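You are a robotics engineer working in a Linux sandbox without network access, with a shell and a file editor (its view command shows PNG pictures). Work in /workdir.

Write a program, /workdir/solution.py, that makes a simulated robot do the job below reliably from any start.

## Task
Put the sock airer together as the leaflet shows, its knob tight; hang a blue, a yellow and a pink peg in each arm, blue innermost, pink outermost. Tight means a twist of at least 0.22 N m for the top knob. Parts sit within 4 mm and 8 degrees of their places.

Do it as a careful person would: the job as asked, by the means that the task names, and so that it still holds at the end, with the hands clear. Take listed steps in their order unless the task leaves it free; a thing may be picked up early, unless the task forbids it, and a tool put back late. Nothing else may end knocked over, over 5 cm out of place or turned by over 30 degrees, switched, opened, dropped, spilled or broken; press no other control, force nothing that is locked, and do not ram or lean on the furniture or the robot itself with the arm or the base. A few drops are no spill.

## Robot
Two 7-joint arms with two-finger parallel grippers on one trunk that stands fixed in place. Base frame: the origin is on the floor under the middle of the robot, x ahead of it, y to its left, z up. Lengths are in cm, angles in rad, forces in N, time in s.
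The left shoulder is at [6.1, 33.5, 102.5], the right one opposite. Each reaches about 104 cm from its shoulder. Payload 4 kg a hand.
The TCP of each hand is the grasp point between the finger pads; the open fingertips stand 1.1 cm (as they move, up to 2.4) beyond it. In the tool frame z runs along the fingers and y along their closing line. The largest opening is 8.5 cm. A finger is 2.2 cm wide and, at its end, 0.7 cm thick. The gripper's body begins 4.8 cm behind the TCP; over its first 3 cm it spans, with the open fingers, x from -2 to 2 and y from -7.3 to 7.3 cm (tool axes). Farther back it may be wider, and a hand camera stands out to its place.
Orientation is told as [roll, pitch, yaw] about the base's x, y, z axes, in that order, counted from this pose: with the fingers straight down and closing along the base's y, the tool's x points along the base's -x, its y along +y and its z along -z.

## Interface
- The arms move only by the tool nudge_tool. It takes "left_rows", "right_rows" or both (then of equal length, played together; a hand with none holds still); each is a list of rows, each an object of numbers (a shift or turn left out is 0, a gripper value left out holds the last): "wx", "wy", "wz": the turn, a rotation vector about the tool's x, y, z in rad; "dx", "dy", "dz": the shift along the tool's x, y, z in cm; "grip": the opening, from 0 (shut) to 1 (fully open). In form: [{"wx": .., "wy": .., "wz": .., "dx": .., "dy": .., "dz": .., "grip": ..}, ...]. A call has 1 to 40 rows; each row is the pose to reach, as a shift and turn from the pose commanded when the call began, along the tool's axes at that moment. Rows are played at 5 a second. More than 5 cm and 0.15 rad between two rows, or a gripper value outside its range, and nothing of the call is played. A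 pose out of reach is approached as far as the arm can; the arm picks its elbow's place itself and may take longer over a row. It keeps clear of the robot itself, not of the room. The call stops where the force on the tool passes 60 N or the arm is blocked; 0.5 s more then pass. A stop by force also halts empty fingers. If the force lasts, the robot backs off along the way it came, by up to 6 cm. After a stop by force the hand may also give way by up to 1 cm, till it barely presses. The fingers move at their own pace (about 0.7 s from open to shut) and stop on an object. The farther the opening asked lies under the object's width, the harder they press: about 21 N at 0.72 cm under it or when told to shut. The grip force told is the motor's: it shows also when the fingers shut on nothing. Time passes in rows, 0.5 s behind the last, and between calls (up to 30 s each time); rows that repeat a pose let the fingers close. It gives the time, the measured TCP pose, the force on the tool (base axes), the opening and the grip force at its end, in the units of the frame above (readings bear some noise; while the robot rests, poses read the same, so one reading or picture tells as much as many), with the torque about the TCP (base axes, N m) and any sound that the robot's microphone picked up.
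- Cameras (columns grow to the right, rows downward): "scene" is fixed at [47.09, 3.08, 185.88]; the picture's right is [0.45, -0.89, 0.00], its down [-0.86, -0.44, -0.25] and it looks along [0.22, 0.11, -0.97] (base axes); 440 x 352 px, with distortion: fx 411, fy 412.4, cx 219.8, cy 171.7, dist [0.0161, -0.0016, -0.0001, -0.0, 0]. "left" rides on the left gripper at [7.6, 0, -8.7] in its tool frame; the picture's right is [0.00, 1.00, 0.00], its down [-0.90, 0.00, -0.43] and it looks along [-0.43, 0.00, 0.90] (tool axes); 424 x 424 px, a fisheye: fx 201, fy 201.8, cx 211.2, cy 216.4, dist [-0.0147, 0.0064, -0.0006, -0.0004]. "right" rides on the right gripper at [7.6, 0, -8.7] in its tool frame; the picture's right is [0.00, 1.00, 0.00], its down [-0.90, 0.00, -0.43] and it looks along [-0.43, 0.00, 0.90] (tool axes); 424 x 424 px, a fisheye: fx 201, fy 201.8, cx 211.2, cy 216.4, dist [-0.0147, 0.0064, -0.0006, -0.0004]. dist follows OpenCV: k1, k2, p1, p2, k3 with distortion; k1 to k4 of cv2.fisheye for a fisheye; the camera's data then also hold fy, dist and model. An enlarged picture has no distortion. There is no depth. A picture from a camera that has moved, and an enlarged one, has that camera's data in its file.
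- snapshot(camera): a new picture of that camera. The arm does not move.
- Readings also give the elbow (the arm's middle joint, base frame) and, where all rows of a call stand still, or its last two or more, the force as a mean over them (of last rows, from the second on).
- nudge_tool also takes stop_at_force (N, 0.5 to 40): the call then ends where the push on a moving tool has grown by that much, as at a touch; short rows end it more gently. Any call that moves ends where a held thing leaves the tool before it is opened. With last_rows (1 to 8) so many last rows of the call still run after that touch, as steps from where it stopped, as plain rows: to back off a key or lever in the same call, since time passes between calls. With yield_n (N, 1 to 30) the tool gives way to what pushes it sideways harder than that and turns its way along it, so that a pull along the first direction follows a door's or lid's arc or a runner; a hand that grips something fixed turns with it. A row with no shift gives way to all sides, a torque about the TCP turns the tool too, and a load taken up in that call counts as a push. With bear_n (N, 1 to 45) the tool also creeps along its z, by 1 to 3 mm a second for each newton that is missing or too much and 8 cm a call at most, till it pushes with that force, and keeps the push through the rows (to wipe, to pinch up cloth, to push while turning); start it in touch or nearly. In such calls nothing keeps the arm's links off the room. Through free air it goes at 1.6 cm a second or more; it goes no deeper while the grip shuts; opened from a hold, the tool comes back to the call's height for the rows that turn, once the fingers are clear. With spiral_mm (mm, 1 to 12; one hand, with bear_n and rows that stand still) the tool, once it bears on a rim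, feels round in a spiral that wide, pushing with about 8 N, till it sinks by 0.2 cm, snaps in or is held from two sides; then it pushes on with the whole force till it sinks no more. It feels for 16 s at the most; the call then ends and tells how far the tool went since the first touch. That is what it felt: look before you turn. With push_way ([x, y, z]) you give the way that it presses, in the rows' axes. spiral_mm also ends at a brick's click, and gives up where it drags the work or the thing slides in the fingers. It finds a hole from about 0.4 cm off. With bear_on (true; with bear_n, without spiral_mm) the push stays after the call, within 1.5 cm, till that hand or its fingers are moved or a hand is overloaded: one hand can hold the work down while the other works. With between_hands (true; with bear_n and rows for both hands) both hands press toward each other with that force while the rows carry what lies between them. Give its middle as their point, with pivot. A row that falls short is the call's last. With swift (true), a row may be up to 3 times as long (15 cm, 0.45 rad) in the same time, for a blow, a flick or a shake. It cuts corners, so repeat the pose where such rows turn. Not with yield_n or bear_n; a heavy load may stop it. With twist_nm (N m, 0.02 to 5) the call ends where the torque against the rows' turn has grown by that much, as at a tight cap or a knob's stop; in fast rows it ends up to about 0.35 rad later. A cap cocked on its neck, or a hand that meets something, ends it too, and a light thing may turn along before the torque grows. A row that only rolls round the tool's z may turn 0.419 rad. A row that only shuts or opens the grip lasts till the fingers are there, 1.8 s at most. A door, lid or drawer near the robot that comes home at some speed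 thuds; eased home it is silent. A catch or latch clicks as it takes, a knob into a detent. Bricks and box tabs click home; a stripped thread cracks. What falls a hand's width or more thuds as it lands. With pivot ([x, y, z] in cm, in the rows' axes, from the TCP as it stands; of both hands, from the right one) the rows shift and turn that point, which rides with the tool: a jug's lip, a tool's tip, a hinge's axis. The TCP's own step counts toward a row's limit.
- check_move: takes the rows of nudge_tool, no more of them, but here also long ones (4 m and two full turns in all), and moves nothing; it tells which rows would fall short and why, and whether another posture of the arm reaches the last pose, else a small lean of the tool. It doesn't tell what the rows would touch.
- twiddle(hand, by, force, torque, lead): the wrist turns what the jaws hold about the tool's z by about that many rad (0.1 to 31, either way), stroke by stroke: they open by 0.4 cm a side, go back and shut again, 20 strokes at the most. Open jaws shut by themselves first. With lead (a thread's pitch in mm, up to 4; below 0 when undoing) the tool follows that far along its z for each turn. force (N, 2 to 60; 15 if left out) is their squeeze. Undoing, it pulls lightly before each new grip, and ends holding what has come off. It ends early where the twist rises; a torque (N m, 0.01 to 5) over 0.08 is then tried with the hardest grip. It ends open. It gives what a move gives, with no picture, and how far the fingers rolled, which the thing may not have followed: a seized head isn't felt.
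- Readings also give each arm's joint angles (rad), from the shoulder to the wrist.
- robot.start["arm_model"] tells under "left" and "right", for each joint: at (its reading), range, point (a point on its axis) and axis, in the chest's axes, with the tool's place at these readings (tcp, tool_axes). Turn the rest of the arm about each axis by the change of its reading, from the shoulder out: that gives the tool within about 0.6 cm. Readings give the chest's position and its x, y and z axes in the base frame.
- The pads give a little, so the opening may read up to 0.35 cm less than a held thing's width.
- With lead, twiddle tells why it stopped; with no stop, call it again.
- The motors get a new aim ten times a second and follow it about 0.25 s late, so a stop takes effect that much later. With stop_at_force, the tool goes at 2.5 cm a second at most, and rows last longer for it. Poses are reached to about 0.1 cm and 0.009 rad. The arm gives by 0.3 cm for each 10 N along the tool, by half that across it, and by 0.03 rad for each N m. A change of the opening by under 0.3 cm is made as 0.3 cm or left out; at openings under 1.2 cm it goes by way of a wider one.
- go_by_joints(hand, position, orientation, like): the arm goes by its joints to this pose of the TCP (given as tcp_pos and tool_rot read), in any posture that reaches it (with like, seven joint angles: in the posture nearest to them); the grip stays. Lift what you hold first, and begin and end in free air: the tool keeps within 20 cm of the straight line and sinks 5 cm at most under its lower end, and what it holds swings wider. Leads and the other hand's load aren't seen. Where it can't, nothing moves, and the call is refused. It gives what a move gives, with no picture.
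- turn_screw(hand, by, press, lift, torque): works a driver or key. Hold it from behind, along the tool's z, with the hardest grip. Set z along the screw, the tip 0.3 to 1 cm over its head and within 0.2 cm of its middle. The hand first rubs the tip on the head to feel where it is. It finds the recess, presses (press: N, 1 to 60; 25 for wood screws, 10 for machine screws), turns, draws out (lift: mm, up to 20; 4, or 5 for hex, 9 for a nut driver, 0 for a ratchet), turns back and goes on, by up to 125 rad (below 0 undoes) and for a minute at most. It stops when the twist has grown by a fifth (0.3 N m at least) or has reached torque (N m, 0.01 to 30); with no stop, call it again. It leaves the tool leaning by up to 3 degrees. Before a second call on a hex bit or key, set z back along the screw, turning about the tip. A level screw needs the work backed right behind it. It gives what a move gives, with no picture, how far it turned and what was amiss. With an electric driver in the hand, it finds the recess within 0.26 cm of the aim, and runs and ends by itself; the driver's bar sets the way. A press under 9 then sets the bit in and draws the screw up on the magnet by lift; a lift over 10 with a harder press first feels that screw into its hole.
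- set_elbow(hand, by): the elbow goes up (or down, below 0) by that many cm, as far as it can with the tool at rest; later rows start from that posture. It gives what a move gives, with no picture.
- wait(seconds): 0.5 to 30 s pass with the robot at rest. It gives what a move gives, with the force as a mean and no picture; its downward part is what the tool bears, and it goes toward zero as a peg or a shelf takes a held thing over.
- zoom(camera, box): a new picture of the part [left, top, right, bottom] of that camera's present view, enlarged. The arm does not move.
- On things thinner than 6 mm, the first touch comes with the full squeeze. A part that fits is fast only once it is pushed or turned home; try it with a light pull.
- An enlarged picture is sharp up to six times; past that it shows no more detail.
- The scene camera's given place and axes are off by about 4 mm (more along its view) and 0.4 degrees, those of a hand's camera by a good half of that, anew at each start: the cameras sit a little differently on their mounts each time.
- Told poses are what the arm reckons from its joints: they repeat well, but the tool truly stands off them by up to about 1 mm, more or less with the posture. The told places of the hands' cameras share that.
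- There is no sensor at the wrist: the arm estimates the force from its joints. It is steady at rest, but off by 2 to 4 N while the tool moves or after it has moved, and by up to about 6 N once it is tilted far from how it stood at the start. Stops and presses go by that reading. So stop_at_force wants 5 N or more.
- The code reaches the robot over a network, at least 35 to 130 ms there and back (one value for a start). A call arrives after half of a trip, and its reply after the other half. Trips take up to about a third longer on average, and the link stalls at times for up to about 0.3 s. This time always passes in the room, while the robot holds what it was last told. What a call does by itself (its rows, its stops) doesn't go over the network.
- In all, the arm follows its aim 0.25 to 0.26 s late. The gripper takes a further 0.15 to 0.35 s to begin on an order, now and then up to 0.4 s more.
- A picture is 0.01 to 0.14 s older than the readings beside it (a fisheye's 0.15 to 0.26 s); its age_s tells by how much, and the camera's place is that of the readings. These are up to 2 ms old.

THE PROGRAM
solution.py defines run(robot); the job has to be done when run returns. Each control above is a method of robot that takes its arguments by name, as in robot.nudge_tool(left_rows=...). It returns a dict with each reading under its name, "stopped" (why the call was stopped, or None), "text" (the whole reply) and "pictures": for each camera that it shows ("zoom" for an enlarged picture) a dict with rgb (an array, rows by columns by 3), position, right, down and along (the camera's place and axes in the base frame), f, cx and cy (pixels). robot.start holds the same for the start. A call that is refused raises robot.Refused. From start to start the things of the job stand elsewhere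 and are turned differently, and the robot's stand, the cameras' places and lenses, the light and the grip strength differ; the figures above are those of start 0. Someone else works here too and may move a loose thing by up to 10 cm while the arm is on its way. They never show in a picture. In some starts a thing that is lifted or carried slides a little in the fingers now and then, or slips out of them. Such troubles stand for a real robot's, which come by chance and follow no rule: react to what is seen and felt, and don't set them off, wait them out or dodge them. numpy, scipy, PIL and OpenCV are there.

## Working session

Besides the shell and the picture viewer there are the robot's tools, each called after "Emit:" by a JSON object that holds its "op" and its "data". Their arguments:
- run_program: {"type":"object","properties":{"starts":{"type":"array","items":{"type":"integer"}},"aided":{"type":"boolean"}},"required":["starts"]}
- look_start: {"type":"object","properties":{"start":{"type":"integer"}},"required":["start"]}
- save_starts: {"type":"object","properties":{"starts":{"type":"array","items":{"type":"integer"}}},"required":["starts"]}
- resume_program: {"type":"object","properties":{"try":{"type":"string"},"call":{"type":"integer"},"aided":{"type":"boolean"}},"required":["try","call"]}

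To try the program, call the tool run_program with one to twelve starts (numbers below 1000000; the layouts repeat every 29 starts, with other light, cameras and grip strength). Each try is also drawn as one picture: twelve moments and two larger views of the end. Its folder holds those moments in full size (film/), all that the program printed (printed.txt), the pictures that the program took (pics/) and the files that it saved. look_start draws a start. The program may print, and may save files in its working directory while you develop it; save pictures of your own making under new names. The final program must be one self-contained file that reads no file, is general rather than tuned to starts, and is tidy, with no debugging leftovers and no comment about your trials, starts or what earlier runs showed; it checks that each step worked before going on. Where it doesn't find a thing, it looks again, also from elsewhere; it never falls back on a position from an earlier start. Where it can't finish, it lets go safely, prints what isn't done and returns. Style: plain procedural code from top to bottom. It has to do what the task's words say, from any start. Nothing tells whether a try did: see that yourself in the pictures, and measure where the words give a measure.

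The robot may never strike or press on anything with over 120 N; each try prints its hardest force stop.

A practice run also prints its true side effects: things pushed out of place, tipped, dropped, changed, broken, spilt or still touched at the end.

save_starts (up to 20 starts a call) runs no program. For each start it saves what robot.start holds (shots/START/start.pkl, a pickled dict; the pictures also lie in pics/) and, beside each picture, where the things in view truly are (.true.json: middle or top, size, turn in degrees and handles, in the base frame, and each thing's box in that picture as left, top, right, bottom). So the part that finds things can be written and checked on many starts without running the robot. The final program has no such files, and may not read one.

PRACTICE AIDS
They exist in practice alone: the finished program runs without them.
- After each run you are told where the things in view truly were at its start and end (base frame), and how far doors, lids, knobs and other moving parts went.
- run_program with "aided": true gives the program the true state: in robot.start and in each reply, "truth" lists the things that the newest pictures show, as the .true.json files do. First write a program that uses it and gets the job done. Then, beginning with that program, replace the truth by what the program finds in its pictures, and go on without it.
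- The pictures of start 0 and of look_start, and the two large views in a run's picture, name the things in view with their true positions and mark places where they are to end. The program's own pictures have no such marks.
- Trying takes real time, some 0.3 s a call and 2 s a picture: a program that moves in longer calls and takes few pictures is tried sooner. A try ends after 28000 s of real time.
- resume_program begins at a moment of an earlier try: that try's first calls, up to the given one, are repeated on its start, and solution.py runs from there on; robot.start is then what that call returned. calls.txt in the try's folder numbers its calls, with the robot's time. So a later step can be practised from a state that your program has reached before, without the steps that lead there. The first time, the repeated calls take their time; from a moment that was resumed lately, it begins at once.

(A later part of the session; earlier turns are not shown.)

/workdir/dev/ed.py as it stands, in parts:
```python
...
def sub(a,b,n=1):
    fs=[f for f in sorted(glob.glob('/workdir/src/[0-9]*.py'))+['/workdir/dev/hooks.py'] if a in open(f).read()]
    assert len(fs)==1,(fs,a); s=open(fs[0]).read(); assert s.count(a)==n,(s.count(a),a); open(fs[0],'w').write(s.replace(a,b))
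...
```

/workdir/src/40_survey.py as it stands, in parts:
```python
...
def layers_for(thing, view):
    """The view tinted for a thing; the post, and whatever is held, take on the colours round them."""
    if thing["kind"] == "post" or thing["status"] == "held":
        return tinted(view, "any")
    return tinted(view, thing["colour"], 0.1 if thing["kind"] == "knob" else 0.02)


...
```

```bash
cd /workdir; cat src/50_plan.py
```

```text
# ---------------------------------------------------------------- choosing grasps

FINGER_ROOM = 0.9
HOVER = pose((0, 0, -6))
HANDOVER_COST = 4.0
# How many like positions a part has in its seat, and how far above the seat it first meets its host.
SYMMETRY = {"foot": 1, "post": 4, "hub": 4, "arm": 1, "knob": 12, "peg": 2}
ENTRY = {"foot": 0.0, "post": 3.0, "hub": 4.4, "arm": 2.0, "knob": 1.4, "peg": 4.6}


def fan(site, closing, inward, width, depths, most_lean, cost=0.0, room=FINGER_ROOM):
    """Grasps that lean about the closing line; the fingers pass the site by depth in the inward direction."""
    grasps = []
    for lean, depth, side in itertools.product(np.arange(-most_lean, most_lean + 1, 15) * DEG, depths, (1, -1)):
        along = turn(lean * closing) @ inward
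        tip = site + inward * (depth - 0.45 - 0.65 * abs(np.sin(lean))) + 0.45 * along
        rotation = np.c_[side * np.cross(closing, along), side * closing, along]
        grasps.append((pose(tip - fingertip(width) * along, rotation), width, width + room, cost))
    return grasps


def grasp_list(kind):
    sideways = [(X, Y), (X, -Y), (Y, X), (Y, -X)]
    if kind == "foot":
        fans = [fan(3.7 * Z, closing, -Z, 3.2, [1.2], 45) for closing in (X, Y)]
    elif kind == "post":
        fans = [fan(12.5 * Z, closing, -Z, 1.6, [1.3], 30) for closing in (X, Y)]
        fans += [fan(z * Z, *way, 1.6, [0.65, 1.3], 60) for way in sideways for z in (3, 7.5, 11.5)]
    elif kind == "hub":
        fans = [fan(aside * np.cross(closing, Z), closing, inward, 5.6, [0.2, 0.8], 60, abs(aside))
                for closing in (X, Y) for inward in (Z, -Z) for aside in (-1.6, 0, 1.6)]
        fans += [fan(0 * Z, *way, 5.6, [-0.8], 30, 1.0) for way in sideways]
    elif kind == "knob":
        fans = [fan(0.8 * Z, turn(Z * angle * DEG) @ X, inward, 4.05, [0.55], 75)
                for angle in range(15, 180, 30) for inward in (Z, -Z)]
    elif kind == "peg":
        fans = [fan(-0.7 * Z, Y, -Z, 1.4, [0.45], 60), fan(-0.7 * Z, X, -Z, 2.0, [0.15, 0.45], 60, 0.5)]
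        for closing, inward in sideways:
            fans.append(fan(-0.6 * Z, closing, inward, closing @ (2.0, 1.4, 0), [0.5], 60, 0.7))
            fans.append(fan(-4.4 * Z, closing, inward, closing @ (1.4, 0.9, 0), [0.35, 0.6], 60, 0.5))
    else:
        fans = [fan(x * X, Y, inward, 2.2, [0.25, 0.6, 1.1], 75)
                for x in (-5.2, -4.4, -3.4, 0, 3.4, 5.6) for inward in (Z, -Z)]
        fans += [fan(x * X, Z, inward, 0.8, [-0.2, 0.3, 0.9], 60) for x in (-3.9, 0, 3.4, 6) for inward in (Y, -Y)]
        fans += [fan(TENON * X - 1.5 * Z, *way, 1.0, [0.45], 45, 1.0) for way in sideways + [(X, Z), (Y, Z)]]
        for skew, x, side in itertools.product((-0.6, -0.3, 0.3, 0.6), (-5, 0, 5.6), (1, -1)):
            _, across, up = turn(X * skew).T
            fans.append(fan(x * X, across, side * up, 2.2, [0.6], 30, 6 * abs(skew), 1.1))
            fans.append(fan(x * X, up, side * across, 0.8, [0.4], 30, 6 * abs(skew), 1.8))
            fans.append(fan(x * X, turn(Z * skew) @ Y, side * Z, 2.2, [0.25], 45, 8 * abs(skew), 1 + 3 * abs(skew)))
    return sum(fans, [])


def grasp_table(kind, grasps):
    """The grasps as arrays, with the hand's boxes in the part's frame and costs for holding and for seating."""
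    poses, widths, openings, costs = map(np.array, zip(*grasps))
    solids = SHAPES[kind]["solids"]
    hands = np.array([placed(where, hand_solids(opening, width)) for where, width, opening, _ in grasps])
    pad = np.array([(x, 0, -z) for x in np.linspace(-0.95, 0.95, 8) for z in np.arange(0.05, 3, 0.1)])
    points = np.array([apply(where, pad + fingertip(width) * Z) for where, width in zip(poses, widths)])
    local = np.einsum("bak,gpbk->gpba", solids[:, 6:].reshape(-1, 3, 3), points[:, :, None] - solids[:, :3])
    contact = 6.6 * (np.abs(local) < solids[:, 3:6]).all(3).any(2).mean(1)
    palm = gaps(hands[:, 8], solids, 1.0)
    holding = np.where(palm > 0.2, costs + (1.1 / (contact + 0.1)) ** 2, np.inf)

    lean = np.arccos(np.clip(-poses[:, 2, 2], -1, 1))
    spot = TENON * X * (kind == "arm")
    lever = length((points[:, 95] - spot)[:, :2])
    camera = (poses @ (7.6, 0, -8.7, 1))[:, :2] - spot[:2]
    # The camera should see the end that goes in; an arm's tenon shows from its own side only.
    blindness = np.clip(1 + camera[:, 0] / 6, 0, 1) * 2 if kind == "arm" else np.clip(1 - length(camera) / 7.5, 0, 1)
    seating = (lean / (55 * DEG)) ** 2 + (lever / 2.5) ** 2 + 1.2 * blindness
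    return {"poses": poses, "widths": widths, "openings": openings, "hands": hands, "holding": holding,
            "seating": np.where(lean < 80 * DEG, seating, np.inf)}


def obstacles(*subjects):
    """The table, the leaflet behind the boards and all things but the subjects, as boxes."""
    leaflet = placed(bench_frame(), boxes((-34, 34, 37, 70, 0, 10), (-34, 34, 39, 70, 0, 45)))
    known = [thing for thing in things("loose", "fitted", "missing", "fixed") if thing not in subjects]
    return np.concatenate([TABLE_TOP, leaflet, solids_of(known)])


def bench_frame():
    """Midway between the two racks, with x along them and y away from the robot."""
    first, second = (thing["pose"] for thing in state["things"] if thing["kind"] == "board")
    return blend(first, second, 0.5)


def crowding(hands, solids):
    """A cost for how near each of several sets of the hand's boxes comes to the solids."""
    margins = np.array([0, 0, 0.1, 0.15] * 2 + [0.5] * 6)
    room = gaps(hands.reshape(-1, 15), solids, 1.3).reshape(-1, len(margins)) - margins
    costs = (0.7 * np.exp(-np.maximum(room, 0) / 0.09) + 0.2 * np.maximum(0.8 - room, 0) + 8 * np.maximum(-room, 0))
    return np.where(room.min(1, initial=1) > -0.45, costs.sum(1), np.inf)


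def stance_costs(table, where, solids, base, rise):
    """For each hand and grasp, the cost of holding a part there, and of coming and going."""
    poses = where @ table["poses"]
    costs = np.array([base + strain(hand, poses) + 0.2 * strain(hand, shifted(poses, Z * rise))
                      + 0.1 * strain(hand, poses @ pose(-3 * Z)) for hand in HANDS])
    open_ones = np.isfinite(costs).any(0)
    costs[:, open_ones] += crowding(table["hands"][open_ones], placed(inverse(where), solids))
    return costs


def picking_costs(part, solids=None):
    table = state["grasps"][part["kind"]]
    lean = np.arccos(np.clip(-(part["pose"] @ table["poses"])[:, 2, 2], -1, 1))
    base = np.where(lean < 85 * DEG, table["holding"] + part["shunned"] + (lean / (70 * DEG)) ** 2, np.inf)
    return stance_costs(table, part["pose"], obstacles(part) if solids is None else solids, base, 3)


def like_poses(kind, where):
    return [where @ spin(2 * np.pi * k / SYMMETRY[kind]) for k in range(SYMMETRY[kind])]


def seating_costs(part, where, table):
    """For each like position in the seat, each hand and each grasp, the cost of putting the part in."""
    return np.array([stance_costs(table, one, obstacles(part), table["seating"], ENTRY[part["kind"]] + 1.5)
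                     for one in like_poses(part["kind"], where)])


def meeting_poses(kind):
    """Poses over the table in which a part might pass from hand to hand."""
    spots = apply(bench_frame(), [(x, 8, 0) for x in range(-36, 37, 12)])
    spots = sorted(spots, key=lambda spot: max(length(spot - SHOULDER[hand]) for hand in HANDS))[:3]
    turns = Rotation.random(250, random_state=0).as_matrix()
    return np.array([pose(spot + Z * height - rotation @ SHAPES[kind]["middle"], rotation)
                     for spot in spots for height in (20, 30) for rotation in turns])


def meeting_strain(hand, meetings, grasp):
    """The strain of holding the part at each meeting, with the wrist on its own side and well up."""
    poses = meetings @ grasp
    wrists = wrist_of(hand, poses) + SHOULDER[hand]
    aside = SIDE[hand] * np.cross(unit(meetings[:, :3, 3] * (1, 1, 0)), wrists)[:, 2]
    cost = strain(hand, poses) + 0.2 * strain(hand, poses @ HOVER) + 0.3 * (1 + poses[:, 2, 2]) ** 2
    return np.where((aside > 8) & (wrists[:, 2] > 88), cost + 0.01 * (meetings[:, 2, 3] - 90), np.inf)


def best_handover(part, giver, table, before, after):
    """The cheapest way to pass a part on: its cost, the giver's and taker's grasps, and the meeting pose.

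    before holds the costs so far for the giver's grasps in table, after those to come for the taker's.
    """
    taking, meetings, solids = state["grasps"][part["kind"]], meeting_poses(part["kind"]), obstacles(part)
    after = after + taking["holding"] + part["shunned"] + HANDOVER_COST
    takers = np.argsort(after)[:min(np.isfinite(after).sum(), 120)]
    strains = np.array([meeting_strain(OTHER[giver], meetings, grasp) for grasp in taking["poses"][takers]])
    best = np.inf, None, None, None
    for given in np.argsort(before):
        if before[given] + after.min() + 0.5 >= best[0]:
            break
        costs = before[given] + after[takers] + crowding(taking["hands"][takers], grown(table["hands"][given], 0.6))
        fitting = np.nonzero(costs < best[0])[0]
        costs = costs[fitting, None] + strains[fitting] + meeting_strain(giver, meetings, table["poses"][given])
        for row, meeting in zip(*np.unravel_index(np.argsort(costs, None)[:200], costs.shape)):
            if costs[row, meeting] >= best[0]:
                break
            taken = takers[fitting[row]]
            if clearance(placed(meetings[meeting], np.r_[table["hands"][given], taking["hands"][taken]]), solids) > 3:
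                best = costs[row, meeting], given, taken, meetings[meeting]
    return best


def passing_costs(part, giver, after):
    """For a spread of the giver's grasps, the rough cost of passing the part on and having it seated."""
    table = state["grasps"][part["kind"]]
    takers = np.argsort(after + table["holding"])[:25]
    costs = np.full(len(table["poses"]), np.inf)
    firm = np.nonzero(table["holding"] < 1.5)[0]
    for given in np.random.default_rng(0).permutation(firm)[:250]:
        nearness = crowding(table["hands"][takers], grown(table["hands"][given], 0.8))
        costs[given] = HANDOVER_COST + 1.5 + np.min((after + table["holding"])[takers] + nearness)
    return costs


def best_way(part, where, table, before):
    """How to get a part into its seat from grasps with these costs so far: straight, or by the other hand."""
    totals = before + seating_costs(part, where, table)
    position, side, grasp = np.unravel_index(totals.argmin(), totals.shape)
    best = {"cost": totals.min(), "hand": HANDS[side], "grasp": grasp, "position": position, "meeting": None}
    if part["kind"] == "foot" or best["cost"] < before.min() + HANDOVER_COST + 1.5:
        return best
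    after = seating_costs(part, where, state["grasps"][part["kind"]]).min(0)
    for passes, (side, hand) in itertools.product((1, 2), enumerate(HANDS)):
        if before[side].min() + passes * (HANDOVER_COST + 1) + after[(side + passes) % 2].min() < best["cost"]:
            onward = after[1 - side] if passes == 1 else passing_costs(part, OTHER[hand], after[side])
            cost, grasp, taken, meeting = best_handover(part, hand, table, before[side], onward)
            if cost < best["cost"]:
                best = {"cost": cost, "hand": hand, "grasp": grasp, "taken": taken, "meeting": meeting}
    return best


def cheapest_pairing(costs):
    """The least sum of costs[..., part, seat] that gives each part a seat, and the seats in that order."""
    parts, seats = costs.shape[-2:]
    orders = np.array(list(itertools.permutations(range(seats), parts)))
    sums = costs[..., np.arange(parts), orders].sum(-1)
    return sums.min(-1), orders[sums.argmin(-1)]


def pair_costs(picking, seating):
    """The cost for each part and seat; where no one grasp serves both, that of a handover."""
    straight = (picking[:, None] + seating[..., None, :, :, :]).min((-1, -2))
    passed = picking.min((1, 2))[:, None] + seating.min((-1, -2))[..., None, :] + HANDOVER_COST + 2
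    return np.minimum(np.minimum(straight, passed), 99)


def next_pair(parts, seats):
    """Shares like parts out among their seats, and gives the pair that gains least by waiting."""
    kind, homes = parts[0]["kind"], [seat_pose(seat) for seat in seats]
    seating = np.array([seating_costs(parts[0], home, state["grasps"][kind]).min(0) for home in homes])
    in_the_end = np.r_[obstacles(*parts), placed(homes, SHAPES[kind]["solids"])]
    now, later = (pair_costs(np.array([picking_costs(part, solids) for part in parts]), seating)
                  for solids in (None, in_the_end))
    order = cheapest_pairing(now)[1]
    first = (now - 0.8 * later)[np.arange(len(parts)), order].argmin()
    return parts[first], seats[order[first]]


def building_site(foot):
    """A free place for the foot from which the hands reach the knob and the outer slots best."""
    table, solids = state["grasps"]["peg"], obstacles(foot)[1:]
    picking = np.array([picking_costs(peg) for peg in things("loose", "missing") if peg["colour"] == "pink"])
    upright = np.nonzero(np.isfinite(table["seating"]) & (table["widths"] == 1.4) & (table["holding"] < 0.7))[0]
    slots = np.array([like_poses("peg", spin(k * np.pi / 2) @ pose((13.2, 0, 20.1))) for k in range(4)])
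    sites = [(-0.5, foot["pose"])]
    for x, y in itertools.product(range(-8, 9, 2), range(3, 16, 2)):
        spot = bench_frame() @ pose((x, y, TABLE - BOARD))
        path = steps(foot["pose"], pose(spot[:3, 3], foot["pose"][:3, :3]), 2)
        room = clearance(placed(path, SHAPES["foot"]["solids"]), solids)
        if room > 0.7:
            sites += [(0.5 / room, spot @ spin(yaw * DEG)) for yaw in range(0, 90, 15)]

    def cost(site):
        extra, where = site
        x, y, _ = apply(inverse(bench_frame()), where[:3, 3])
        poses = shifted((where @ slots)[:, :, None] @ table["poses"][upright], 6 * Z)
        seating = np.stack([strain(hand, poses).min(1) + table["seating"][upright] for hand in HANDS], 1)
        top = where[:3, 3] + 25 * Z
        turning = min(strain(hand, facing(top, heading_of(hand, top))) for hand in HANDS)
        pegging = cheapest_pairing(pair_costs(picking[..., upright], seating))[0]
        return extra + min(turning, 50) + 0.4 * pegging + (x / 6) ** 2 - 0.08 * min(y, 11)

    return min(sites, key=cost)[1]


def seat_pose(seat):
    return seat["host"]["part"]["pose"] @ seat["offset"]


def list_seats():
    """The leaflet's steps: each seat names the part that it takes, and lies at an offset on an earlier one."""
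    def seat(name, host, offset):
        height = host["height"] + offset[2, 3] if host else TABLE
        return {"name": name, "host": host, "offset": offset, "height": height, "part": None, "done": False}

    foot = seat("foot", None, None)
    post = seat("post", foot, pose(2.2 * Z))
    hub = seat("hub", post, pose(14.6 * Z))
    arms = [seat("arm", hub, spin(k * np.pi / 2) @ pose((8, 0, 1.5))) for k in range(4)]
    pegs = [seat(f"{colour} peg", arm, pose((x, 0, 1.8))) for colour, x in SLOTS.items() for arm in arms]
    return [foot, post, hub, *arms, seat("knob", hub, pose(1.9 * Z)), *pegs]
```

```bash
cd /workdir; cat src/60_move.py
```

```text
# ---------------------------------------------------------------- moving about

HEIGHTS = (0, 82, 88, 94, 100, 106, 112)


def body_of(hand):
    """A gripper and its load as boxes in the tool's frame."""
    load = state["load"][hand]
    carried = placed(load["hold"], SHAPES[load["part"]["kind"]]["solids"]) if load else NO_BOXES
    return np.r_[hand_solids(reading(hand, "opening")), carried]


def cheapest_path(hand, paths):
    """Of several paths, that which is short, easy on the arm and clear of everything, and its cost."""
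    other = OTHER[hand]
    body, solids = body_of(hand), np.r_[obstacles(), limbs(other)[:2], placed(tool(other), body_of(other))]

    def cost(path):
        room = gaps(placed(path, body), solids, 2.5).reshape(len(path), -1).min(1)
        awkward = np.minimum(strain(hand, np.array(path)), 100)
        return np.sum(0.02 + 0.1 * (2.5 - room) ** 3 + 10 * (room < 0) + 0.02 * awkward)

    return min(((path, cost(path)) for path in paths), key=lambda pair: pair[1])


def way_out(hand, start, back, height):
    """A path that backs off along the tool and then rises to a height."""
    corner = drawn_in(hand, start @ pose(-back * Z))
    top = drawn_in(hand, shifted(corner, Z * max(height - corner[2, 3], 0)))
    return [start] + steps(start, corner, 1) + steps(corner, top, 1)


def route(hand, goal, heights):
    """The three legs, up, across and down, of the best way to a pose."""
    best, least = None, np.inf
    for height in heights:
        (up, first), (down, last) = (cheapest_path(hand, [way_out(hand, end, back, height) for back in (0, 7, 14)])
                                     for end in (state["aim"][hand], goal))
        if first + last < least:
            across, middle = cheapest_path(hand, [sweep(hand, up[-1], down[-1], way) for way in (False, True)])
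            if first + middle + last < least:
                best, least = (up, across, down[::-1]), first + middle + last
    return best


def travel(hand, goal):
    """Takes the tool to a pose; where the arm can't follow the way there, it goes by its joints, high up."""
    up, across, down = route(hand, goal, HEIGHTS)
    rows = sum((thinned(leg) + leg[-1:] for leg in (up, across, down) if len(leg) > 3 or leg is across), [])
    within_reach = np.isfinite(strain(hand, np.array(across)))
    if not (within_reach[within_reach[:15].argmax():].all() and follow(hand, rows)):
        up, _, down = route(hand, goal, HEIGHTS[-1:])
        follow(hand, thinned(up))
        swing_over(hand, down[0])
        follow(hand, thinned(down))
    if apart(goal, tool(hand))[0] > 1.5:
        raise Setback(f"the {hand} hand did not get where it was sent")
    slide(hand, goal)


def settle(hand, goal):
    """Goes a short way to a pose, and corrects the aim until the readings agree with it."""
    slide(hand, goal, 1.2)
    for _ in range(2):
        distance, angle = apart(goal, tool(hand))
        if distance > 0.03 or angle > 0.004:
            follow(hand, [state["aim"][hand] @ inverse(tool(hand)) @ goal] * 3)


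def withdraw(hand, distance):
    """Takes an open hand slowly away from what lies between its fingers."""
    start = state["aim"][hand]
    ends = [drawn_in(hand, shifted(start, distance * unit(share * Z - (1 - share) * start[:3, 2])))
            for share in (0, 0.5, 1)]
    glide(hand, cheapest_path(hand, [steps(start, end, 1.1) for end in ends])[0])


def park(hand, outward=85 * DEG):
    if apart(rest_pose(hand, outward), tool(hand))[0] > 2:
        travel(hand, rest_pose(hand, outward))


# ---------------------------------------------------------------- looking closely

IN_FINGERS = (0.2, 0.04, 0.2, 0.005, 0.1, 0.005)
SLIPPED = (0.8, 0.04, 0.8, 0.01, 0.1, 0.01)
OFFERED = (0.4, 0.3, 0.4, 0.05, 0.1, 0.05)
ROLLED = (0.1, 0.1, 0.1, 0.1, 0.01, 0.003)
BUILT = (0.5, 0.5, 0.06, 0.015, 0.015, 0.08)
IN_SEAT = (0.08, 0.08, 0.5, 0.02, 0.02, 0.08)


def close_up(hand, thing, wider=0.0):
    """A view by the hand's camera that just holds a thing, or is wider by an angle."""
    eye, solids = camera_pose(hand)[:3, 3], solids_of([thing])
    rays = unit(corners(grown(solids, 1.0)).reshape(-1, 3) - eye)
    outermost = rays[(rays @ rays.mean(0)).argmin()]
    centre = unit(outermost + rays[(rays @ outermost).argmin()])
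    angle = max(0.9 * np.arccos((rays @ centre).min()), 3.8 / length(corners(solids) - eye).min())
    return look(hand, eye + centre, np.tan(min(angle + wider, 0.75)))


def overlook(hand, point, leeway=0.0):
    """Surveys the table round a point with a hand's camera."""
    park(OTHER[hand])
    travel(hand, viewpoint(hand, point - 9 * turn(Z * heading_of(hand, point)) @ X))
    grip(hand, FULL_OPENING)
    survey(look(hand, point, 25, 16), leeway)


def align_by_fingers(hand, point):
    """Finds how the hand's camera sits on its mount, from the open fingers in front of the table."""
    park(OTHER[hand])
    grip(hand, FULL_OPENING)
    travel(hand, viewpoint(hand, point))
    balance(look(hand, point, 25, 8), 1.0)
    view = look(hand, apply(tool(hand), -Z), 6.3, 31.7)
    return align(view, SHAPES["fingers"], tool(hand), 0.7, (0.3, 0.3, 0.3, 0.005, 0.005, 0.005))


def measure_loose(hand, part):
    if not find_again(part, close_up(hand, part)):
        part["status"] = "missing"
        raise Setback(f"the {part['name']} is not where it was")


def note_hold(part, match):
    if match.share > SEEN:
        holder = holder_of(part)
        part["pose"], state["load"][holder]["hold"] = match.pose, inverse(tool(holder)) @ match.pose


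def measure_load(hand, part):
    """Finds with a hand's camera how a part sits in the fingers that hold it."""
    holder, model = holder_of(part), SHAPES[part["kind"]]
    pads = tool(holder) @ pose((fingertip(state["load"][holder]["width"]) - 0.7) * Z)
    view = screened(close_up(hand, part), part)
    slack = IN_FINGERS if hand == holder else OFFERED
    match = locate(model, [part["pose"]], view, layers_for(part, view), 0.7, slack, pads)
    if match.share < 0.6:
        view = screened(close_up(hand, part, 0.2), part)
        guesses = [turned_about(pads, Y * swing, part["pose"]) for swing in np.linspace(-1.5, 1.5, 31)]
        slipped = locate(model, guesses, view, tinted(view, part["colour"], 0.06), 2.0, SLIPPED, pads)
        old, new = (rated(model, one.pose, view, layers_for(part, view)) for one in (match, slipped))
        if new.share > max(old.share, match.share) + 0.12 and new.evidence > old.evidence + 1:
            match = new
    note_hold(part, match)


def measure_tenon(hand, arm):
    """The pads leave an arm rolled as it lay; its tenon, where the camera sees it, tells by how much."""
    root = arm["pose"] @ pose(TENON * X)
    if apply(inverse(root), camera_pose(hand)[:3, 3])[0] < -2.5:
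        view = screened(look(hand, apply(root, -0.5 * Z), 5.0), arm)
        view.update(rgb=view["rgb"][100:300, 100:300].copy(), centre=view["centre"] - 100)
        guesses = [turned_about(root, X * roll, arm["pose"]) for roll in (0, -0.07, 0.07)]
        match = locate(SHAPES["arm"], guesses, view, tinted(view, "mint", 0.1), 0.2, ROLLED, root)
        if apart(match.pose, arm["pose"])[1] < 0.16:
            note_hold(arm, match)


def not_found(part):
    """A fitted part that isn't seen is a setback, and the third time in a row it counts as gone."""
    part["misses"] += 1
    if part["misses"] > 2:
        lose(part)
    raise Setback(f"the {part['name']} is not where it was put")


def host_shape(seat):
    """The shape that tells where a seat is, and the things that it is made of."""
    host = seat["host"]["part"]
    return (SHAPES["hub on post"], [host, host["host"]]) if host["kind"] == "hub" else (SHAPES[host["kind"]], [host])


def measure_host(hand, seat):
    """Measures the part that has the seat."""
    model, pieces = host_shape(seat)
    host, slender = pieces[0], pieces[0]["kind"] == "post"
    if slender:
        measure_host(hand, seat["host"])
    yaw = np.arctan2(host["pose"][1, 0], host["pose"][0, 0])
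    guess = pose([*host["pose"][:2, 3], seat["host"]["height"]], turn(Z * yaw))
    view = screened(close_up(hand, host), *pieces)
    match = locate(model, [guess], view, layers_for(host, view), 0.2 if slender else 1.0, BUILT, guess)
    if match.share < SEEN:
        not_found(host)
    host["misses"] = 0
    relocate(host, match.pose)


def height_in_seat(hand, part, seat):
    """How far a part that has been let go stands above its place; infinite where it isn't seen there."""
    measure_host(hand, seat["host"] if part["kind"] == "hub" else seat)
    kind, home = part["kind"], seat_pose(seat)
    view = screened(close_up(hand, part), part)
    yaws = np.arange(0, 60, 15) * DEG if kind == "knob" else [0]
    guesses = [home @ pose(rise * Z) @ spin(yaw) for rise in np.arange(0, ENTRY[kind], 0.5) for yaw in yaws]
    match = locate(SHAPES[kind], guesses, view, layers_for(part, view), 0.4, IN_SEAT, home)
    return max(apply(inverse(home), match.pose[:3, 3])[2], 0) if match.share > SEEN else np.inf
```

```bash
cd /workdir; cat src/70_act.py
```

```text
# ---------------------------------------------------------------- taking and passing parts

def holder_of(part):
    return next(hand for hand, load in state["load"].items() if load and load["part"] is part)


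def squared(kind, hold, way, width):
    """How a part lies in the tool's frame once the pads have pressed it flat and to the middle."""
    closing = hold[1, :3]
    face = np.sign(closing) * (np.abs(closing) == np.abs(closing).max())
    if kind == "knob" or (kind == "arm" and width > 2):
        face = unit(closing * ((1, 1, 0) if kind == "knob" else (0, 1, 1)))
    hold = turned_about(pose((fingertip(width) - 0.7) * Z), turn_onto(hold[:3, :3] @ face, Y), hold)
    return shifted(hold, -apply(hold @ way, (fingertip(width) - 0.7) * Z)[1] * Y)


def inspect(hand, part):
    measure_load(hand, part)
    if part["kind"] == "arm":
        measure_tenon(hand, part)


def let_go(hand, room=FINGER_ROOM, distance=4.0):
    state["load"][hand] = None
    grip(hand, reading(hand, "opening") + room)
    state["aim"][hand] = tool(hand)
    withdraw(hand, distance)


def close_on(hand, part, grasp, measure):
    """From just before a grasp, goes in, makes sure that the part is still there, and shuts the fingers."""
    table = state["grasps"][part["kind"]]
    way, width = table["poses"][grasp], table["widths"][grasp]
    try:
        settle(hand, part["pose"] @ way @ pose(-3.5 * Z))
        press(hand, state["aim"][hand] @ pose(3.5 * Z), 8)
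        measure(hand, part)
        distance, angle = apart(part["pose"] @ way, tool(hand))
        if distance > 0.6 or angle > 0.25:
            raise Setback(f"the {hand} hand did not get round the {part['name']}")
        grip(hand, 0)
        if abs(reading(hand, "opening") - width + 0.1) > 0.45:
            grip(hand, max(width, reading(hand, "opening")) + FINGER_ROOM)
            raise Setback(f"the {hand} hand did not get hold of the {part['name']}")
    except Setback:
        part["shunned"] += 2.0 * (np.abs(table["poses"] - way).max((1, 2)) < 0.7)
        withdraw(hand, 6)
        raise
    hold = squared(part["kind"], inverse(tool(hand)) @ part["pose"], way, width)
    state["load"][hand] = {"part": part, "width": width, "hold": hold}
    part["status"] = "held"


def take(part, where):
    """Picks up a loose part by a grasp from which it can be brought to that pose."""
    kind, table = part["kind"], state["grasps"][part["kind"]]
    for _ in range(3):
        planned, way = part["pose"], best_way(part, where, table, picking_costs(part))
        if not np.isfinite(way["cost"]):
            raise Setback(f"no hand can take the {part['name']}")
        hand, grasp = way["hand"], way["grasp"]
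        park(OTHER[hand])
        travel(hand, drawn_in(hand, planned @ table["poses"][grasp] @ HOVER))
        grip(hand, table["openings"][grasp])
        measure_loose(hand, part)
        distance, angle = apart(planned, part["pose"])
        if distance < 0.4 and angle < 0.1:
            break
    close_on(hand, part, grasp, measure_loose)
    lift = 0.6 if kind == "foot" else 2.8 if part["standing"] else 2.0
    slide(hand, drawn_in(hand, shifted(state["aim"][hand], lift * Z)), 0.4)
    inspect(hand, part)


def present_grasp(part):
    """The grasp by which a part is held, as a table of one."""
    load = state["load"][holder_of(part)]
    return grasp_table(part["kind"], [(inverse(load["hold"]), load["width"], load["width"] + FINGER_ROOM, 0.0)])


def hand_over(part, way):
    giver = holder_of(part)
    taker, table = OTHER[giver], state["grasps"][part["kind"]]
    travel(giver, way["meeting"] @ inverse(state["load"][giver]["hold"]))
    measure_load(giver, part)
    grip(taker, table["openings"][way["taken"]])
    travel(taker, part["pose"] @ table["poses"][way["taken"]] @ HOVER)
    measure_load(taker, part)
    close_on(taker, part, way["taken"], measure_load)
    let_go(giver, distance=7.0)
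    park(giver)
    inspect(taker, part)


def put_down(part):
    """Lays a held part on a free spot of a board."""
    hand, kind, solids = holder_of(part), part["kind"], obstacles(part)
    spots = [apply(board["pose"], (x, y, 0)) for board in things("loose", kind="board")
             for x in range(-9, 10, 3) for y in range(5, 27, 3)]
    turns = [laid(kind, 0 * Z, turn(Z * yaw * DEG) @ turn(rest)) for rest in RESTS[kind] for yaw in range(0, 360, 20)]
    places = np.array([shifted(turned, spot * (1, 1, 0)) for spot in spots for turned in turns])
    poses = places @ inverse(state["load"][hand]["hold"])
    costs = strain(hand, poses) + 4 * (1 + poses[:, 2, 2])
    likely = np.argsort(costs)[:1500]
    room = gaps(placed(shifted(poses[likely], Z), body_of(hand)), solids, 1.0).reshape(len(likely), -1).min(1)
    best = likely[np.argmin(costs[likely] - 10 * np.minimum(room, 0.9))]
    park(OTHER[hand])
    travel(hand, shifted(poses[best], 2.5 * Z))
    press(hand, shifted(poses[best], -0.6 * Z), 6, 0.2)
    part.update(pose=places[best], status="loose", standing=False)
    let_go(hand)


# ---------------------------------------------------------------- fitting parts

TOUCH = 7
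# For each kind of part: the push that takes it home, the height above home under which it stays in
# by itself, and the point of it that ends where it first met its host.
PUSH = {"post": 12, "hub": 24, "arm": 12, "peg": 17}
SECURE = {"post": 1.2, "hub": 1.3, "arm": 0.45, "knob": 1.08, "peg": 3.0}
MOUTH = {"post": 3 * Z, "hub": 0.5 * Z, "arm": TENON * X - 0.4 * Z, "knob": 1.4 * Z, "peg": -1.4 * Z}
# Where the fingertips may press on each kind of part, and how far apart.
CROWNS = {"post": (17.9 * Z, 0.0), "hub": (1.1 * Z, 3.0), "arm": (TENON * X + 0.4 * Z, 0.0), "peg": (0 * Z, 0.0)}
HOME = 0.35
TIGHT = 0.3


def place_foot(seat, foot):
    """Slides the foot to where both hands reach the airer well."""
    site = building_site(foot)
    site = min((site @ spin(k * np.pi / 2) for k in range(4)), key=lambda one: apart(one, foot["pose"])[1])
    distance, angle = apart(site, foot["pose"])
    if distance > 1 or angle > 0.1:
        take(foot, site)
        hand = holder_of(foot)
        goal = site @ inverse(state["load"][hand]["hold"])
        slide(hand, shifted(goal, 0.6 * Z), 1.0)
        slide(hand, goal)
        foot.update(pose=site, status="loose")
        let_go(hand)
        measure_loose(hand, foot)
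    foot["status"] = "fitted"
    seat.update(part=foot, done=True)


def vantage(hand, part, seat, over):
    """Of some tool poses near this one, that from which the camera sees most round the seat's mouth."""
    model, pieces = host_shape(seat)
    mouth = apply(seat_pose(seat), MOUTH[part["kind"]])
    others, solids = solids_of(present_but(part, *pieces), "core"), obstacles()

    def merit(offset):
        where = shifted(over, offset)
        eye = where @ state["mount"][hand]
        glance = turn_onto(Z, unit(apply(inverse(eye), mouth)))
        screens = placed(where, np.r_[finger_screens(reading(hand, "opening")), body_of(hand)[14:]])
        view = blank_view(eye @ pose(rotation=turn(glance)), np.r_[others, grown(screens, 0.15)])
        points, *_, lengths = visible_edges(model, pieces[0]["pose"], view)
        shown = np.log(lengths @ np.exp(-(length(apply(pieces[0]["pose"], points) - mouth) / 5) ** 2) + 0.01)
        room = clearance(placed(where, body_of(hand)), solids, 1.0)
        return shown - 0.1 * length(offset) - 0.1 * strain(hand, where) + 2 * room - 5 * max(length(glance) - 0.7, 0)

    offsets = [rise * Z + radius * turn(Z * k * np.pi / 6) @ X
               for rise in (0, 2.5) for radius in (0, 2.5, 5, 7.5, 10) for k in range(12 if radius else 1)]
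    return shifted(over, max(offsets, key=merit))


def height_held(part, seat):
    """How far a held part is above its place."""
    mouth = MOUTH[part["kind"]]
    return apply(part["pose"], mouth)[2] - apply(seat_pose(seat), mouth)[2]


def askew(part, seat):
    return part["pose"][:3, 2] @ seat_pose(seat)[:3, 2] < np.cos(8 * DEG)


def push(part, seat, force, farthest=np.inf):
    """Pushes a held part down toward its place, and looks whether it has shifted in the fingers."""
    hand, depth = holder_of(part), min(max(height_held(part, seat), 0) + 0.3 + GIVE * force, farthest)
    press(hand, shifted(state["aim"][hand], -depth * Z), force, max(depth / 38, 0.2))
    measure_load(hand, part)


def work_in(part, seat):
    """Pushes a part home that has found its way in; where it sticks, rocks it and keeps each lean that helps."""
    hand, kind = holder_of(part), part["kind"]
    mouth = seat_pose(seat) @ pose(MOUTH[kind])
    push(part, seat, PUSH[kind])
    for count, lean in enumerate(angle * axis for angle in (0.035, 0.07) for axis in (Y, X, -X, -Y)):
        before = height_held(part, seat)
        if before < HOME or askew(part, seat):
            return
        follow(hand, [turned_about(mouth, lean, state["aim"][hand])] * 2)
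        push(part, seat, PUSH[kind] + 0.7 * count)
        if height_held(part, seat) > max(before - 0.2, HOME):
            follow(hand, [turned_about(mouth, -lean, state["aim"][hand])] * 2)


def push_in(part, seat, position, misses):
    """Brings a held part over its seat and pushes it in; after misses it aims a little aside."""
    hand, kind = holder_of(part), part["kind"]

    def tool_at(height):
        return shifted(like_poses(kind, seat_pose(seat))[position], height * Z) @ inverse(state["load"][hand]["hold"])

    travel(hand, vantage(hand, part, seat, tool_at(ENTRY[kind] + 1.3)))
    measure_host(hand, seat)
    (inspect if misses else measure_load)(hand, part)
    if apart(tool_at(0), tool(hand))[1] > 0.25:
        return False
    if apart(tool_at(ENTRY[kind] + 1.3), tool(hand))[0] > 3:
        travel(hand, tool_at(ENTRY[kind] + 1.3))
        measure_load(hand, part)
    aside = 0.08 * np.sqrt(misses) * turn(2.4 * misses * Z) @ X
    settle(hand, shifted(tool_at(ENTRY[kind] + 0.5), aside))
    over = state["aim"][hand]
    # An arm that lands on the rim swings between the pads before the push is felt, so it goes only a short way.
    push(part, seat, TOUCH, 1.25 if kind == "arm" else np.inf)
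    if kind != "knob" and 0.15 < height_held(part, seat) < ENTRY[kind] - 0.35 and not askew(part, seat):
        work_in(part, seat)
    if height_held(part, seat) < SECURE[kind] and not askew(part, seat):
        return True
    slide(hand, shifted(over, 0.5 * Z), 0.4)
    return False


def fit_held(part, seat):
    """Gets a held part into its seat, passing it from hand to hand if need be."""
    misses = 0
    for _ in range(9):
        hand = holder_of(part)
        so_far = np.array([[0 if one == hand else np.inf] for one in HANDS])
        way = best_way(part, seat_pose(seat), present_grasp(part), so_far)
        if not np.isfinite(way["cost"]):
            break
        if way["meeting"] is not None:
            hand_over(part, way)
        elif push_in(part, seat, way["position"], misses):
            part.update(status="fitted", host=seat["host"]["part"])
            seat["part"] = part
            let_go(hand)
            return hand
        else:
            misses += 1
    put_down(part)
    raise Setback(f"the {part['name']} has to be taken anew")


def tamp(part, seat):
    """Presses on a part with the fingertips, and tells by touch how far it stands above its place."""
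    kind = part["kind"]
    crown, opening = CROWNS[kind]
    ways = [fan(crown, turn(Z * angle * DEG) @ X, -Z, opening, [0.0], 30, room=0) for angle in range(0, 180, 30)]
    table = grasp_table(kind, sum(ways, []))
    costs = stance_costs(table, seat_pose(seat), obstacles(part), table["seating"], 5)
    side, best = np.unravel_index(costs.argmin(), costs.shape)
    hand, way, force = HANDS[side], table["poses"][best], max(1.2 * PUSH[kind], 20)
    park(OTHER[hand])
    travel(hand, drawn_in(hand, shifted(seat_pose(seat) @ way, (SECURE[kind] + 2.5) * Z)))
    grip(hand, 6.0)
    measure_host(hand, seat)
    grip(hand, opening)
    home = seat_pose(seat) @ way
    settle(hand, shifted(home, (SECURE[kind] + 1) * Z))
    over = state["aim"][hand]
    press(hand, shifted(home, -(0.3 + GIVE * force) * Z), force, 0.2)
    rise = tool(hand)[2, 3] - home[2, 3]
    slide(hand, over, 1.0)
    return rise


def check_home(hand, part, seat):
    """Makes sure that a part sits all the way down; hand is that which has just let it go, if any."""
    if hand and height_held(part, seat) < HOME and height_in_seat(hand, part, seat) < 0.9:
        return
    rise = tamp(part, seat)
    if rise < -0.7:
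        lose(part)
    if not -0.7 <= rise <= HOME:
        raise Setback(f"the {part['name']} is not in its place")


def on_knob(hand, knob):
    """The upright tool pose that holds the knob's flanks, with the wrist wound back."""
    point = knob["pose"][:3, 3] + Z * (0.4 + fingertip(4.05))
    return facing(point, heading_of(hand, point)) @ spin(-1.8)


def roll(hand, angle, count, **options):
    """Rolls the tool; tells whether the twist rose to that of a tight knob."""
    rows = [{"wz": angle * (k + 1) / count} for k in range(count)]
    stopped = call("nudge_tool", **{f"{hand}_rows": rows}, twist_nm=TIGHT, **options)["stopped"]
    return "torque" in (stopped or "")


def tighten(knob, seat):
    """Screws the knob down until a slow turn meets the twist wanted."""
    hand = min(HANDS, key=lambda one: strain(one, shifted(on_knob(one, knob), 2 * Z)))
    park(OTHER[hand])
    for _ in range(8):
        grip(hand, 6.0)
        travel(hand, drawn_in(hand, shifted(on_knob(hand, knob), 3.5 * Z)))
        rise = height_in_seat(hand, knob, seat)
        if np.isinf(rise):
            not_found(knob)
        knob["pose"] = seat_pose(seat) @ pose(rise * Z)
        settle(hand, shifted(on_knob(hand, knob), 2 * Z))
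        settle(hand, on_knob(hand, knob))
        grip(hand, 0)
        if rise > 0.55:
            roll(hand, 3.6, 24, bear_n=8)
        resisted = "twist" in (call("twiddle", hand=hand, by=31, lead=1.25, torque=TIGHT)["stopped"] or "")
        if resisted:
            grip(hand, 0)
        tight = resisted and roll(hand, 0.6, 30)
        let_go(hand)
        if tight and height_in_seat(hand, knob, seat) < HOME:
            return
    raise Setback("the knob is not tight")


def do_step(seats):
    """Fills one of several like seats, and checks it."""
    name = seats[0]["name"]
    loose = [thing for thing in things("loose") if thing["name"] == name]
    hand, seat = None, next((seat for seat in seats if seat["part"]), None)
    if not seat:
        if not things("held"):
            if not loose:
                raise Setback(f"no {name} is to be seen")
            if name == "foot":
                return place_foot(seats[0], loose[0])
            part, part["seat"] = next_pair(loose, seats)
            take(part, seat_pose(part["seat"]))
        part = things("held")[0]
        seat = part["seat"]
        hand = fit_held(part, seat)
    if name == "knob":
        tighten(seat["part"], seat)
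    else:
        check_home(hand, seat["part"], seat)
    seat["part"]["pose"], seat["done"] = seat_pose(seat), True


# ---------------------------------------------------------------- the job

LEEWAYS = (0.0, 0.06, -0.05)


def look_around(name, attempt):
    """Takes the hands out of the way and surveys the table; a missing part is also sought from nearby."""
    leeway = LEEWAYS[(attempt - 1) % len(LEEWAYS)]
    for hand in HANDS:
        if state["load"][hand]:
            travel(hand, viewpoint(hand, apply(bench_frame(), (-28 * SIDE[hand], 10, 0))))
        else:
            park(hand, (85 - 25 * (attempt % 2 == 0)) * DEG)
    survey(look("scene", table_middle(), 70, 14), leeway)
    for hand, x, y in itertools.product(HANDS, (28, 8), (8, 26)):
        if missing(name) and not things("held"):
            overlook(hand, apply(bench_frame(), (-x * SIDE[hand], y, 0)), leeway)


def get_ready():
    """Finds all things and makes the three cameras agree."""
    list_things()
    for hand in HANDS:
        swing_over(hand, rest_pose(hand))
    scene = look("scene", table_middle(), 70, 14)
    balance(scene, 0.4)
    for leeway in LEEWAYS:
        survey(scene, leeway)
        if not missing("board"):
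            break
    else:
        raise Setback("the boards with the parts are not to be seen")
    boards = sorted(things("loose", kind="board"), key=lambda board: (inverse(bench_frame()) @ board["pose"])[0, 3])
    for hand, board in zip(HANDS, boards):
        if not any(align_by_fingers(hand, apply(board["pose"], spot)) for spot in ((0, 14, 0), (0, 24, 0), (12, 20, 0))):
            raise Setback(f"the {hand} camera does not show its fingers")
        overlook(hand, apply(board["pose"], (0, 12, 0)))
    model = joined([(SHAPES["board"], board["pose"]) for board in boards])
    align(scene, model, np.eye(4), 2.0, (0.6, 0.6, 1.0, 0.01, 0.01, 0.01))
    for post in things("loose", kind="post"):
        if post["standing"]:
            add_thing("stand", "brown", post["pose"], "fixed")


def undone():
    return [seat for seat in state["seats"] if not seat["done"]]


def build():
    """Fills the seats in their order, looking again after each setback."""
    in_a_row, in_all = 0, 0
    while undone() and in_a_row < 8 and in_all < 40:
        name = undone()[0]["name"]
        try:
            for part in things("held"):
                if part["name"] != name or in_a_row % 3 == 0:
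                    put_down(part)
            if in_a_row:
                look_around(name, in_a_row)
            do_step([seat for seat in undone() if seat["name"] == name])
            in_a_row = 0
        except Setback as trouble:
            print(f"Trying again: {trouble}.")
            in_a_row, in_all = in_a_row + 1, in_all + 1


def clear_away():
    """Lays down what is still held, and takes the hands away from the airer."""
    for part in things("held"):
        put_down(part)
    for hand in HANDS:
        park(hand)


def succeeds(stage):
    for _ in range(3):
        try:
            stage()
            return True
        except Setback as trouble:
            print(f"Trying again: {trouble}.")
    return False


def run(robot):
    wake(robot)
    state["grasps"] = {kind: grasp_table(kind, grasp_list(kind)) for kind in SYMMETRY}
    state["seats"] = list_seats()
    if succeeds(get_ready):
        build()
        succeeds(clear_away)
    left_over = [seat["name"] for seat in undone()]
    print("Not done: " + ", ".join(left_over) if left_over else "The sock airer is complete.")
```

```bash
cd /workdir; cat dev/hooks.py dev/build.py dev/lg dev/ed.py
```

```text
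# ======================= development hooks
import pickle as _pk, time as _tm, traceback as _tb, base64 as _b64, zlib as _zl
np.set_printoptions(precision=2, suppress=True, linewidth=250)
_D = {'calls': 0, 'truth': [], 'n': 0, 'views': [], 't0': _tm.time(), 'states': [], 'match': None}
_logf = open('log.txt', 'w')
def _log(*a):
    _logf.write('%4d %6.0f ' % (_D['calls'], state.get('reading', {}).get('clock', 0)) + ' '.join(str(x) for x in a) + '\n'); _logf.flush()
def _wrap(name):
    def deco(f):
        g = globals()[name]
        globals()[name] = lambda *a, **k: f(g, *a, **k)
    return deco
_print = print
def print(*a):
    _log('PRINT', *a); _print(*a)
@_wrap('call')
def _(g, name, **k):
    try: r = g(name, **k)
    except Exception as e:
        _D['calls'] += 1; _log('REFUSED', name, e); raise
    _D['calls'] += 1
    if name == 'zoom' and r.get('truth'): _D['truth'] = r['truth']
    h = k.get('hand') or ('left' if 'left_rows' in k else 'right')
    if r.get('stopped') or r.get('heard') or name in ('twiddle', 'go_by_joints') or 'twist_nm' in k:
        _log('  !', name, h, r.get('stopped'), r.get('heard'), r.get('fingers rolled', ''), r.get(h + '_tcp_pos'), 'F', r.get(h + '_force'), 'M', r.get(h + '_wrist_torque'))
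    return r
_CEN = {'arm': (0, 0, -1), 'peg': (0, 0, -3), 'post': (0, 0, 8.95), 'foot': (0, 0, 2.6)}
def _err(t, W=None):
    W = t['pose'] if W is None else W
    m = apply(W, _CEN.get(t['kind'], (0, 0, 0))); tilt = np.arccos(np.clip(W[2, 2], -1, 1)) / DEG; yaw = np.arctan2(W[1, 0], W[0, 0]) / DEG
    s = '%s#%d %s y%.1f t%.1f' % (t['name'], t['number'], m, yaw, tilt)
    c = [u for u in _D['truth'] if t['kind'] in u['name'] and (t['kind'] != 'peg' or t['colour'] in u['name'])]
    if c:
        u = min(c, key=lambda u: length(u['centre'] - m))
        if length(u['centre'] - m) < 3: s += ' ERR %s y%.0f t%.0f' % (m - u['centre'], (yaw - u['yaw'] + 45) % 90 - 45, tilt - u['tilt'])
    return s
@_wrap('locate')
def _(g, model, guesses, view, *a, **k):
    m = g(model, guesses, view, *a, **k); _D['match'] = model, m, view, guesses, a[1:]; return m
def _overlay(view, items):
    im = (255 * (np.clip(view['rgb'], 0, 255) / 255.) ** .8).astype('u1')
    for model, W in items:
        for u in visible_edges(model, W, view)[1]: cv2.circle(im, tuple(np.round(u * 16).astype(int).tolist()), 12, (255, 0, 0), -1, cv2.LINE_AA, 4)
    return im
def _keep(tag, t):
    if not _D['match']: return
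    model, m, view, guesses, args = _D['match']; _D['match'] = None; _D['n'] += 1
    _log('  v%d' % _D['n'], tag, view['camera'], 'q%.2f e%.1f' % (m.share, m.evidence), _err(t, t['pose'] if tag == 'loose' else m.pose))
    _D['views'].append({'n': _D['n'], 'tag': tag, 'kind': t['kind'], 'colour': t['colour'], 'model': next((k for k, v in SHAPES.items() if v is model), None), 'match': tuple(m), 'guesses': guesses, 'args': args, 'truth': _D['truth'],
        'tool': tool(view['camera']), 'view': {**{k: v for k, v in view.items() if k not in ('rgb', 'chroma')}, 'jpg': cv2.imencode('.jpg', np.clip(view['rgb'] * .9, 0, 255).astype('u1'), [1, 97, cv2.IMWRITE_JPEG_SAMPLING_FACTOR, cv2.IMWRITE_JPEG_SAMPLING_FACTOR_444])[1]}})
def _measured(name, tag, pick):
    @_wrap(name)
    def _(g, *a):
        try: r = g(*a)
        finally: _keep(tag, pick(*a))
        if tag == 'seated': _log('  rise %.2f' % r)
        return r
_measured('measure_loose', 'loose', lambda h, p: p)
_measured('measure_host', 'host', lambda h, s: s['host']['part'])
_measured('height_in_seat', 'seated', lambda h, p, s: p)
@_wrap('measure_load')
def _(g, h, p):
    L = state['load'][holder_of(p)]; a = L['hold']; r = g(h, p); _keep('load', p)
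    d = pose(-1.5 * Z) @ L['hold'] @ inverse(a) @ pose(1.5 * Z); _log('     moved in hand', d[:3, 3], turn_vector(d[:3, :3]) / DEG, 'op', reading(h, 'opening')); return r
@_wrap('measure_tenon')
def _(g, h, p):
    a = p['pose']; _D['match'] = None; g(h, p)
    if _D['match']: _keep('tenon', p); _log('     rolled by %.1f' % (turn_vector((inverse(a) @ p['pose'])[:3, :3])[0] / DEG))
@_wrap('tamp')
def _(g, *a):
    r = g(*a); _log('  TAMP %.2f' % r); return r
@_wrap('survey')
def _(g, view, *a):
    t = _tm.process_time(); r = g(view, *a); _D['n'] += 1
    _log('survey s%d' % _D['n'], view['camera'], 'cpu %.0f' % (_tm.process_time() - t), 'missing', [t['name'] for t in things('missing')])
    im = _overlay(dict(view, blockers=NO_BOXES), [(SHAPES[t['kind']], t['pose']) for t in things('loose', 'fitted')])
    cv2.imwrite('s%d.jpg' % _D['n'], im[..., ::-1], [1, 85])
    if things('missing'): _pk.dump(({**view, 'chroma': None, 'rgb': np.clip(view['rgb'], 0, 255).astype('u1')}, _frozen()), open('s%d.pkl' % _D['n'], 'wb'))
    return r
@_wrap('best_way')
def _(g, p, where, table, before):
    w = g(p, where, table, before); G = table['poses'][w['grasp']]
    _log('way', p['name'], w['hand'], 'cost %.1f' % w['cost'], 'HANDOVER' * (w['meeting'] is not None), 'g%d' % w['grasp'], 'at', G[:3, 3], 'z', G[:3, 2], 'y', G[:3, 1], 'hold %.1f' % table['holding'][w['grasp']]); return w
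@_wrap('route')
def _(g, h, goal, heights):
    t = _tm.process_time(); r = g(h, goal, heights); path = sum(r, []); o = OTHER[h]
    room = gaps(placed(path, body_of(h)), np.r_[obstacles(), limbs(o)[:2], placed(tool(o), body_of(o))], 2.5).reshape(len(path), -1).min(1)
    if room.min() < min(1.2, room[0] - .1, room[-1] - .1) or room.min() < 0 or len(heights) == 1 or not np.isfinite(strain(h, np.array(path)).max()):
        _log('  route', h, 'n', [len(x) for x in r], 'room %.1f (%.1f %.1f)' % (room.min(), room[0], room[-1]), 'strain', [round(float(strain(h, np.array(x)).max()), 1) for x in r], 'cpu %.1f' % (_tm.process_time() - t))
    return r
@_wrap('follow')
def _(g, h, path, **k):
    r = g(h, path, **k)
    if not r and not k: _log('  SHORT', h, path[-1][:3, 3], tool(h)[:3, 3], 'angle %.2f' % apart(path[-1], tool(h))[1], reading(h, 'joint angles'), np.array(posture(h, tool(h))), state['reading']['text'][:200].replace('\n', ' '))
    return r
@_wrap('press')
def _(g, h, goal, *a):
    r = g(h, goal, *a); L = state['load'][h]
    if L or not r: _log('  press', r, 'left', tool(h)[:3, 3] - goal[:3, 3], 'F', reading(h, 'force'), 'off seat %s' % (L['part']['pose'][:3, 3] - seat_pose(L['part']['seat'])[:3, 3]) if L and L['part'].get('seat') else '')
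    return r
def _frozen():
    return _pk.dumps({k: v for k, v in state.items() if k not in ('robot', 'grasps', 'lens')})
@_wrap('do_step')
def _(g, seats):
    _log('STEP', len(_D['states']), seats[0]['name'], len(seats), 'real %.0f cpu %.0f' % (_tm.time() - _D['t0'], _tm.process_time()))
    _D['states'].append((_D['calls'], _frozen()))
    if len(_D['states']) > _MAXSTEPS: raise KeyboardInterrupt
    return g(seats)
@_wrap('get_ready')
def _(g, *a):
    if not _RESUME: return g(*a)
    r = state['reading']; state.update(_pk.loads(_zl.decompress(_b64.b64decode(_RESUME)))); call('wait', seconds=.5)
@_wrap('wake')
def _(g, robot):
    if _RESUME and 'left_tcp_pos' not in robot.start: robot.start.update({k: v for k, v in robot.wait(seconds=.5).items() if k != 'pictures'})
    g(robot)
@_wrap('run')
def _(g, robot):
    try: g(robot)
    except KeyboardInterrupt: print('cut short')
    except Exception: print(_tb.format_exc()[-400:])
    _log('END real %.0f cpu %.0f' % (_tm.time() - _D['t0'], _tm.process_time()))
    _pk.dump({'views': _D['views'], 'states': _D['states']}, open('z.pkl', 'wb'))
"""build.py final | dev [maxsteps] [run step]"""
import sys,glob,pickle,zlib,base64
src=''.join(open(f).read() for f in sorted(glob.glob('/workdir/src/[0-9]*.py')))
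if sys.argv[1]=='dev':
    res=''
    if len(sys.argv)>3:
        c,s=pickle.load(open(f'/workdir/runs/{sys.argv[3]}/z.pkl','rb'))['states'][int(sys.argv[4])]; print('call',c); res=base64.b64encode(zlib.compress(s)).decode()
    src+=open('/workdir/dev/hooks.py').read()+f'_MAXSTEPS={sys.argv[2] if len(sys.argv)>2 else 60}\n_RESUME={res!r}\n'
compile(src,'s','exec'); open('/workdir/solution.py','w').write(src)
#!/bin/bash
# lg run from to
sed -E 's/nudge_tool (left|right) stopped in row ([0-9]+) \([a-z ]+\): /row \2 /; s/the force on the tool changed by as much as was asked.*tool got/FORCE/; s/ +/ /g; s/\[ /[/g; s/ \]/]/g' runs/$1/log.txt | awk -v a=$2 -v b=$3 '$1>=a && $1<=b' | grep -v "FORCE None" | awk '/moved in hand/{s=$0; gsub(/[][]/," ",s); n=split(s,f," "); if (f[6]^2+f[7]^2+f[8]^2<0.015 && f[9]^2+f[10]^2+f[11]^2<2.3) next} {print}' | cut -c1-${4:-190}
import glob
def sub(a,b,n=1):
    fs=[f for f in sorted(glob.glob('/workdir/src/[0-9]*.py'))+['/workdir/dev/hooks.py'] if a in open(f).read()]
    assert len(fs)==1,(fs,a); s=open(fs[0]).read(); assert s.count(a)==n,(s.count(a),a); open(fs[0],'w').write(s.replace(a,b))
def func(name,new):
    import re
    for f in sorted(glob.glob('/workdir/src/[0-9]*.py')):
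        s=open(f).read(); m=re.search(r'^def %s\(.*?(?=\n\n\n|\n*\Z)'%name,s,re.S|re.M)
        if m:
            new=new.strip('\n'); open(f,'w').write(s[:m.start()]+new+s[m.end()+(0 if new else 3):]); return
    raise KeyError(name)
```

```bash
cd /workdir; python - <<'E'
import sys; sys.path.insert(0,'dev')
from ed import *
sub('0.1 if thing["kind"] == "knob" else 0.02','0.2 if thing["kind"] == "knob" else 0.02')
E
python dev/build.py dev 70; rm -rf runs/*/pics; du -sh runs
```

```text
1.2G	runs
```

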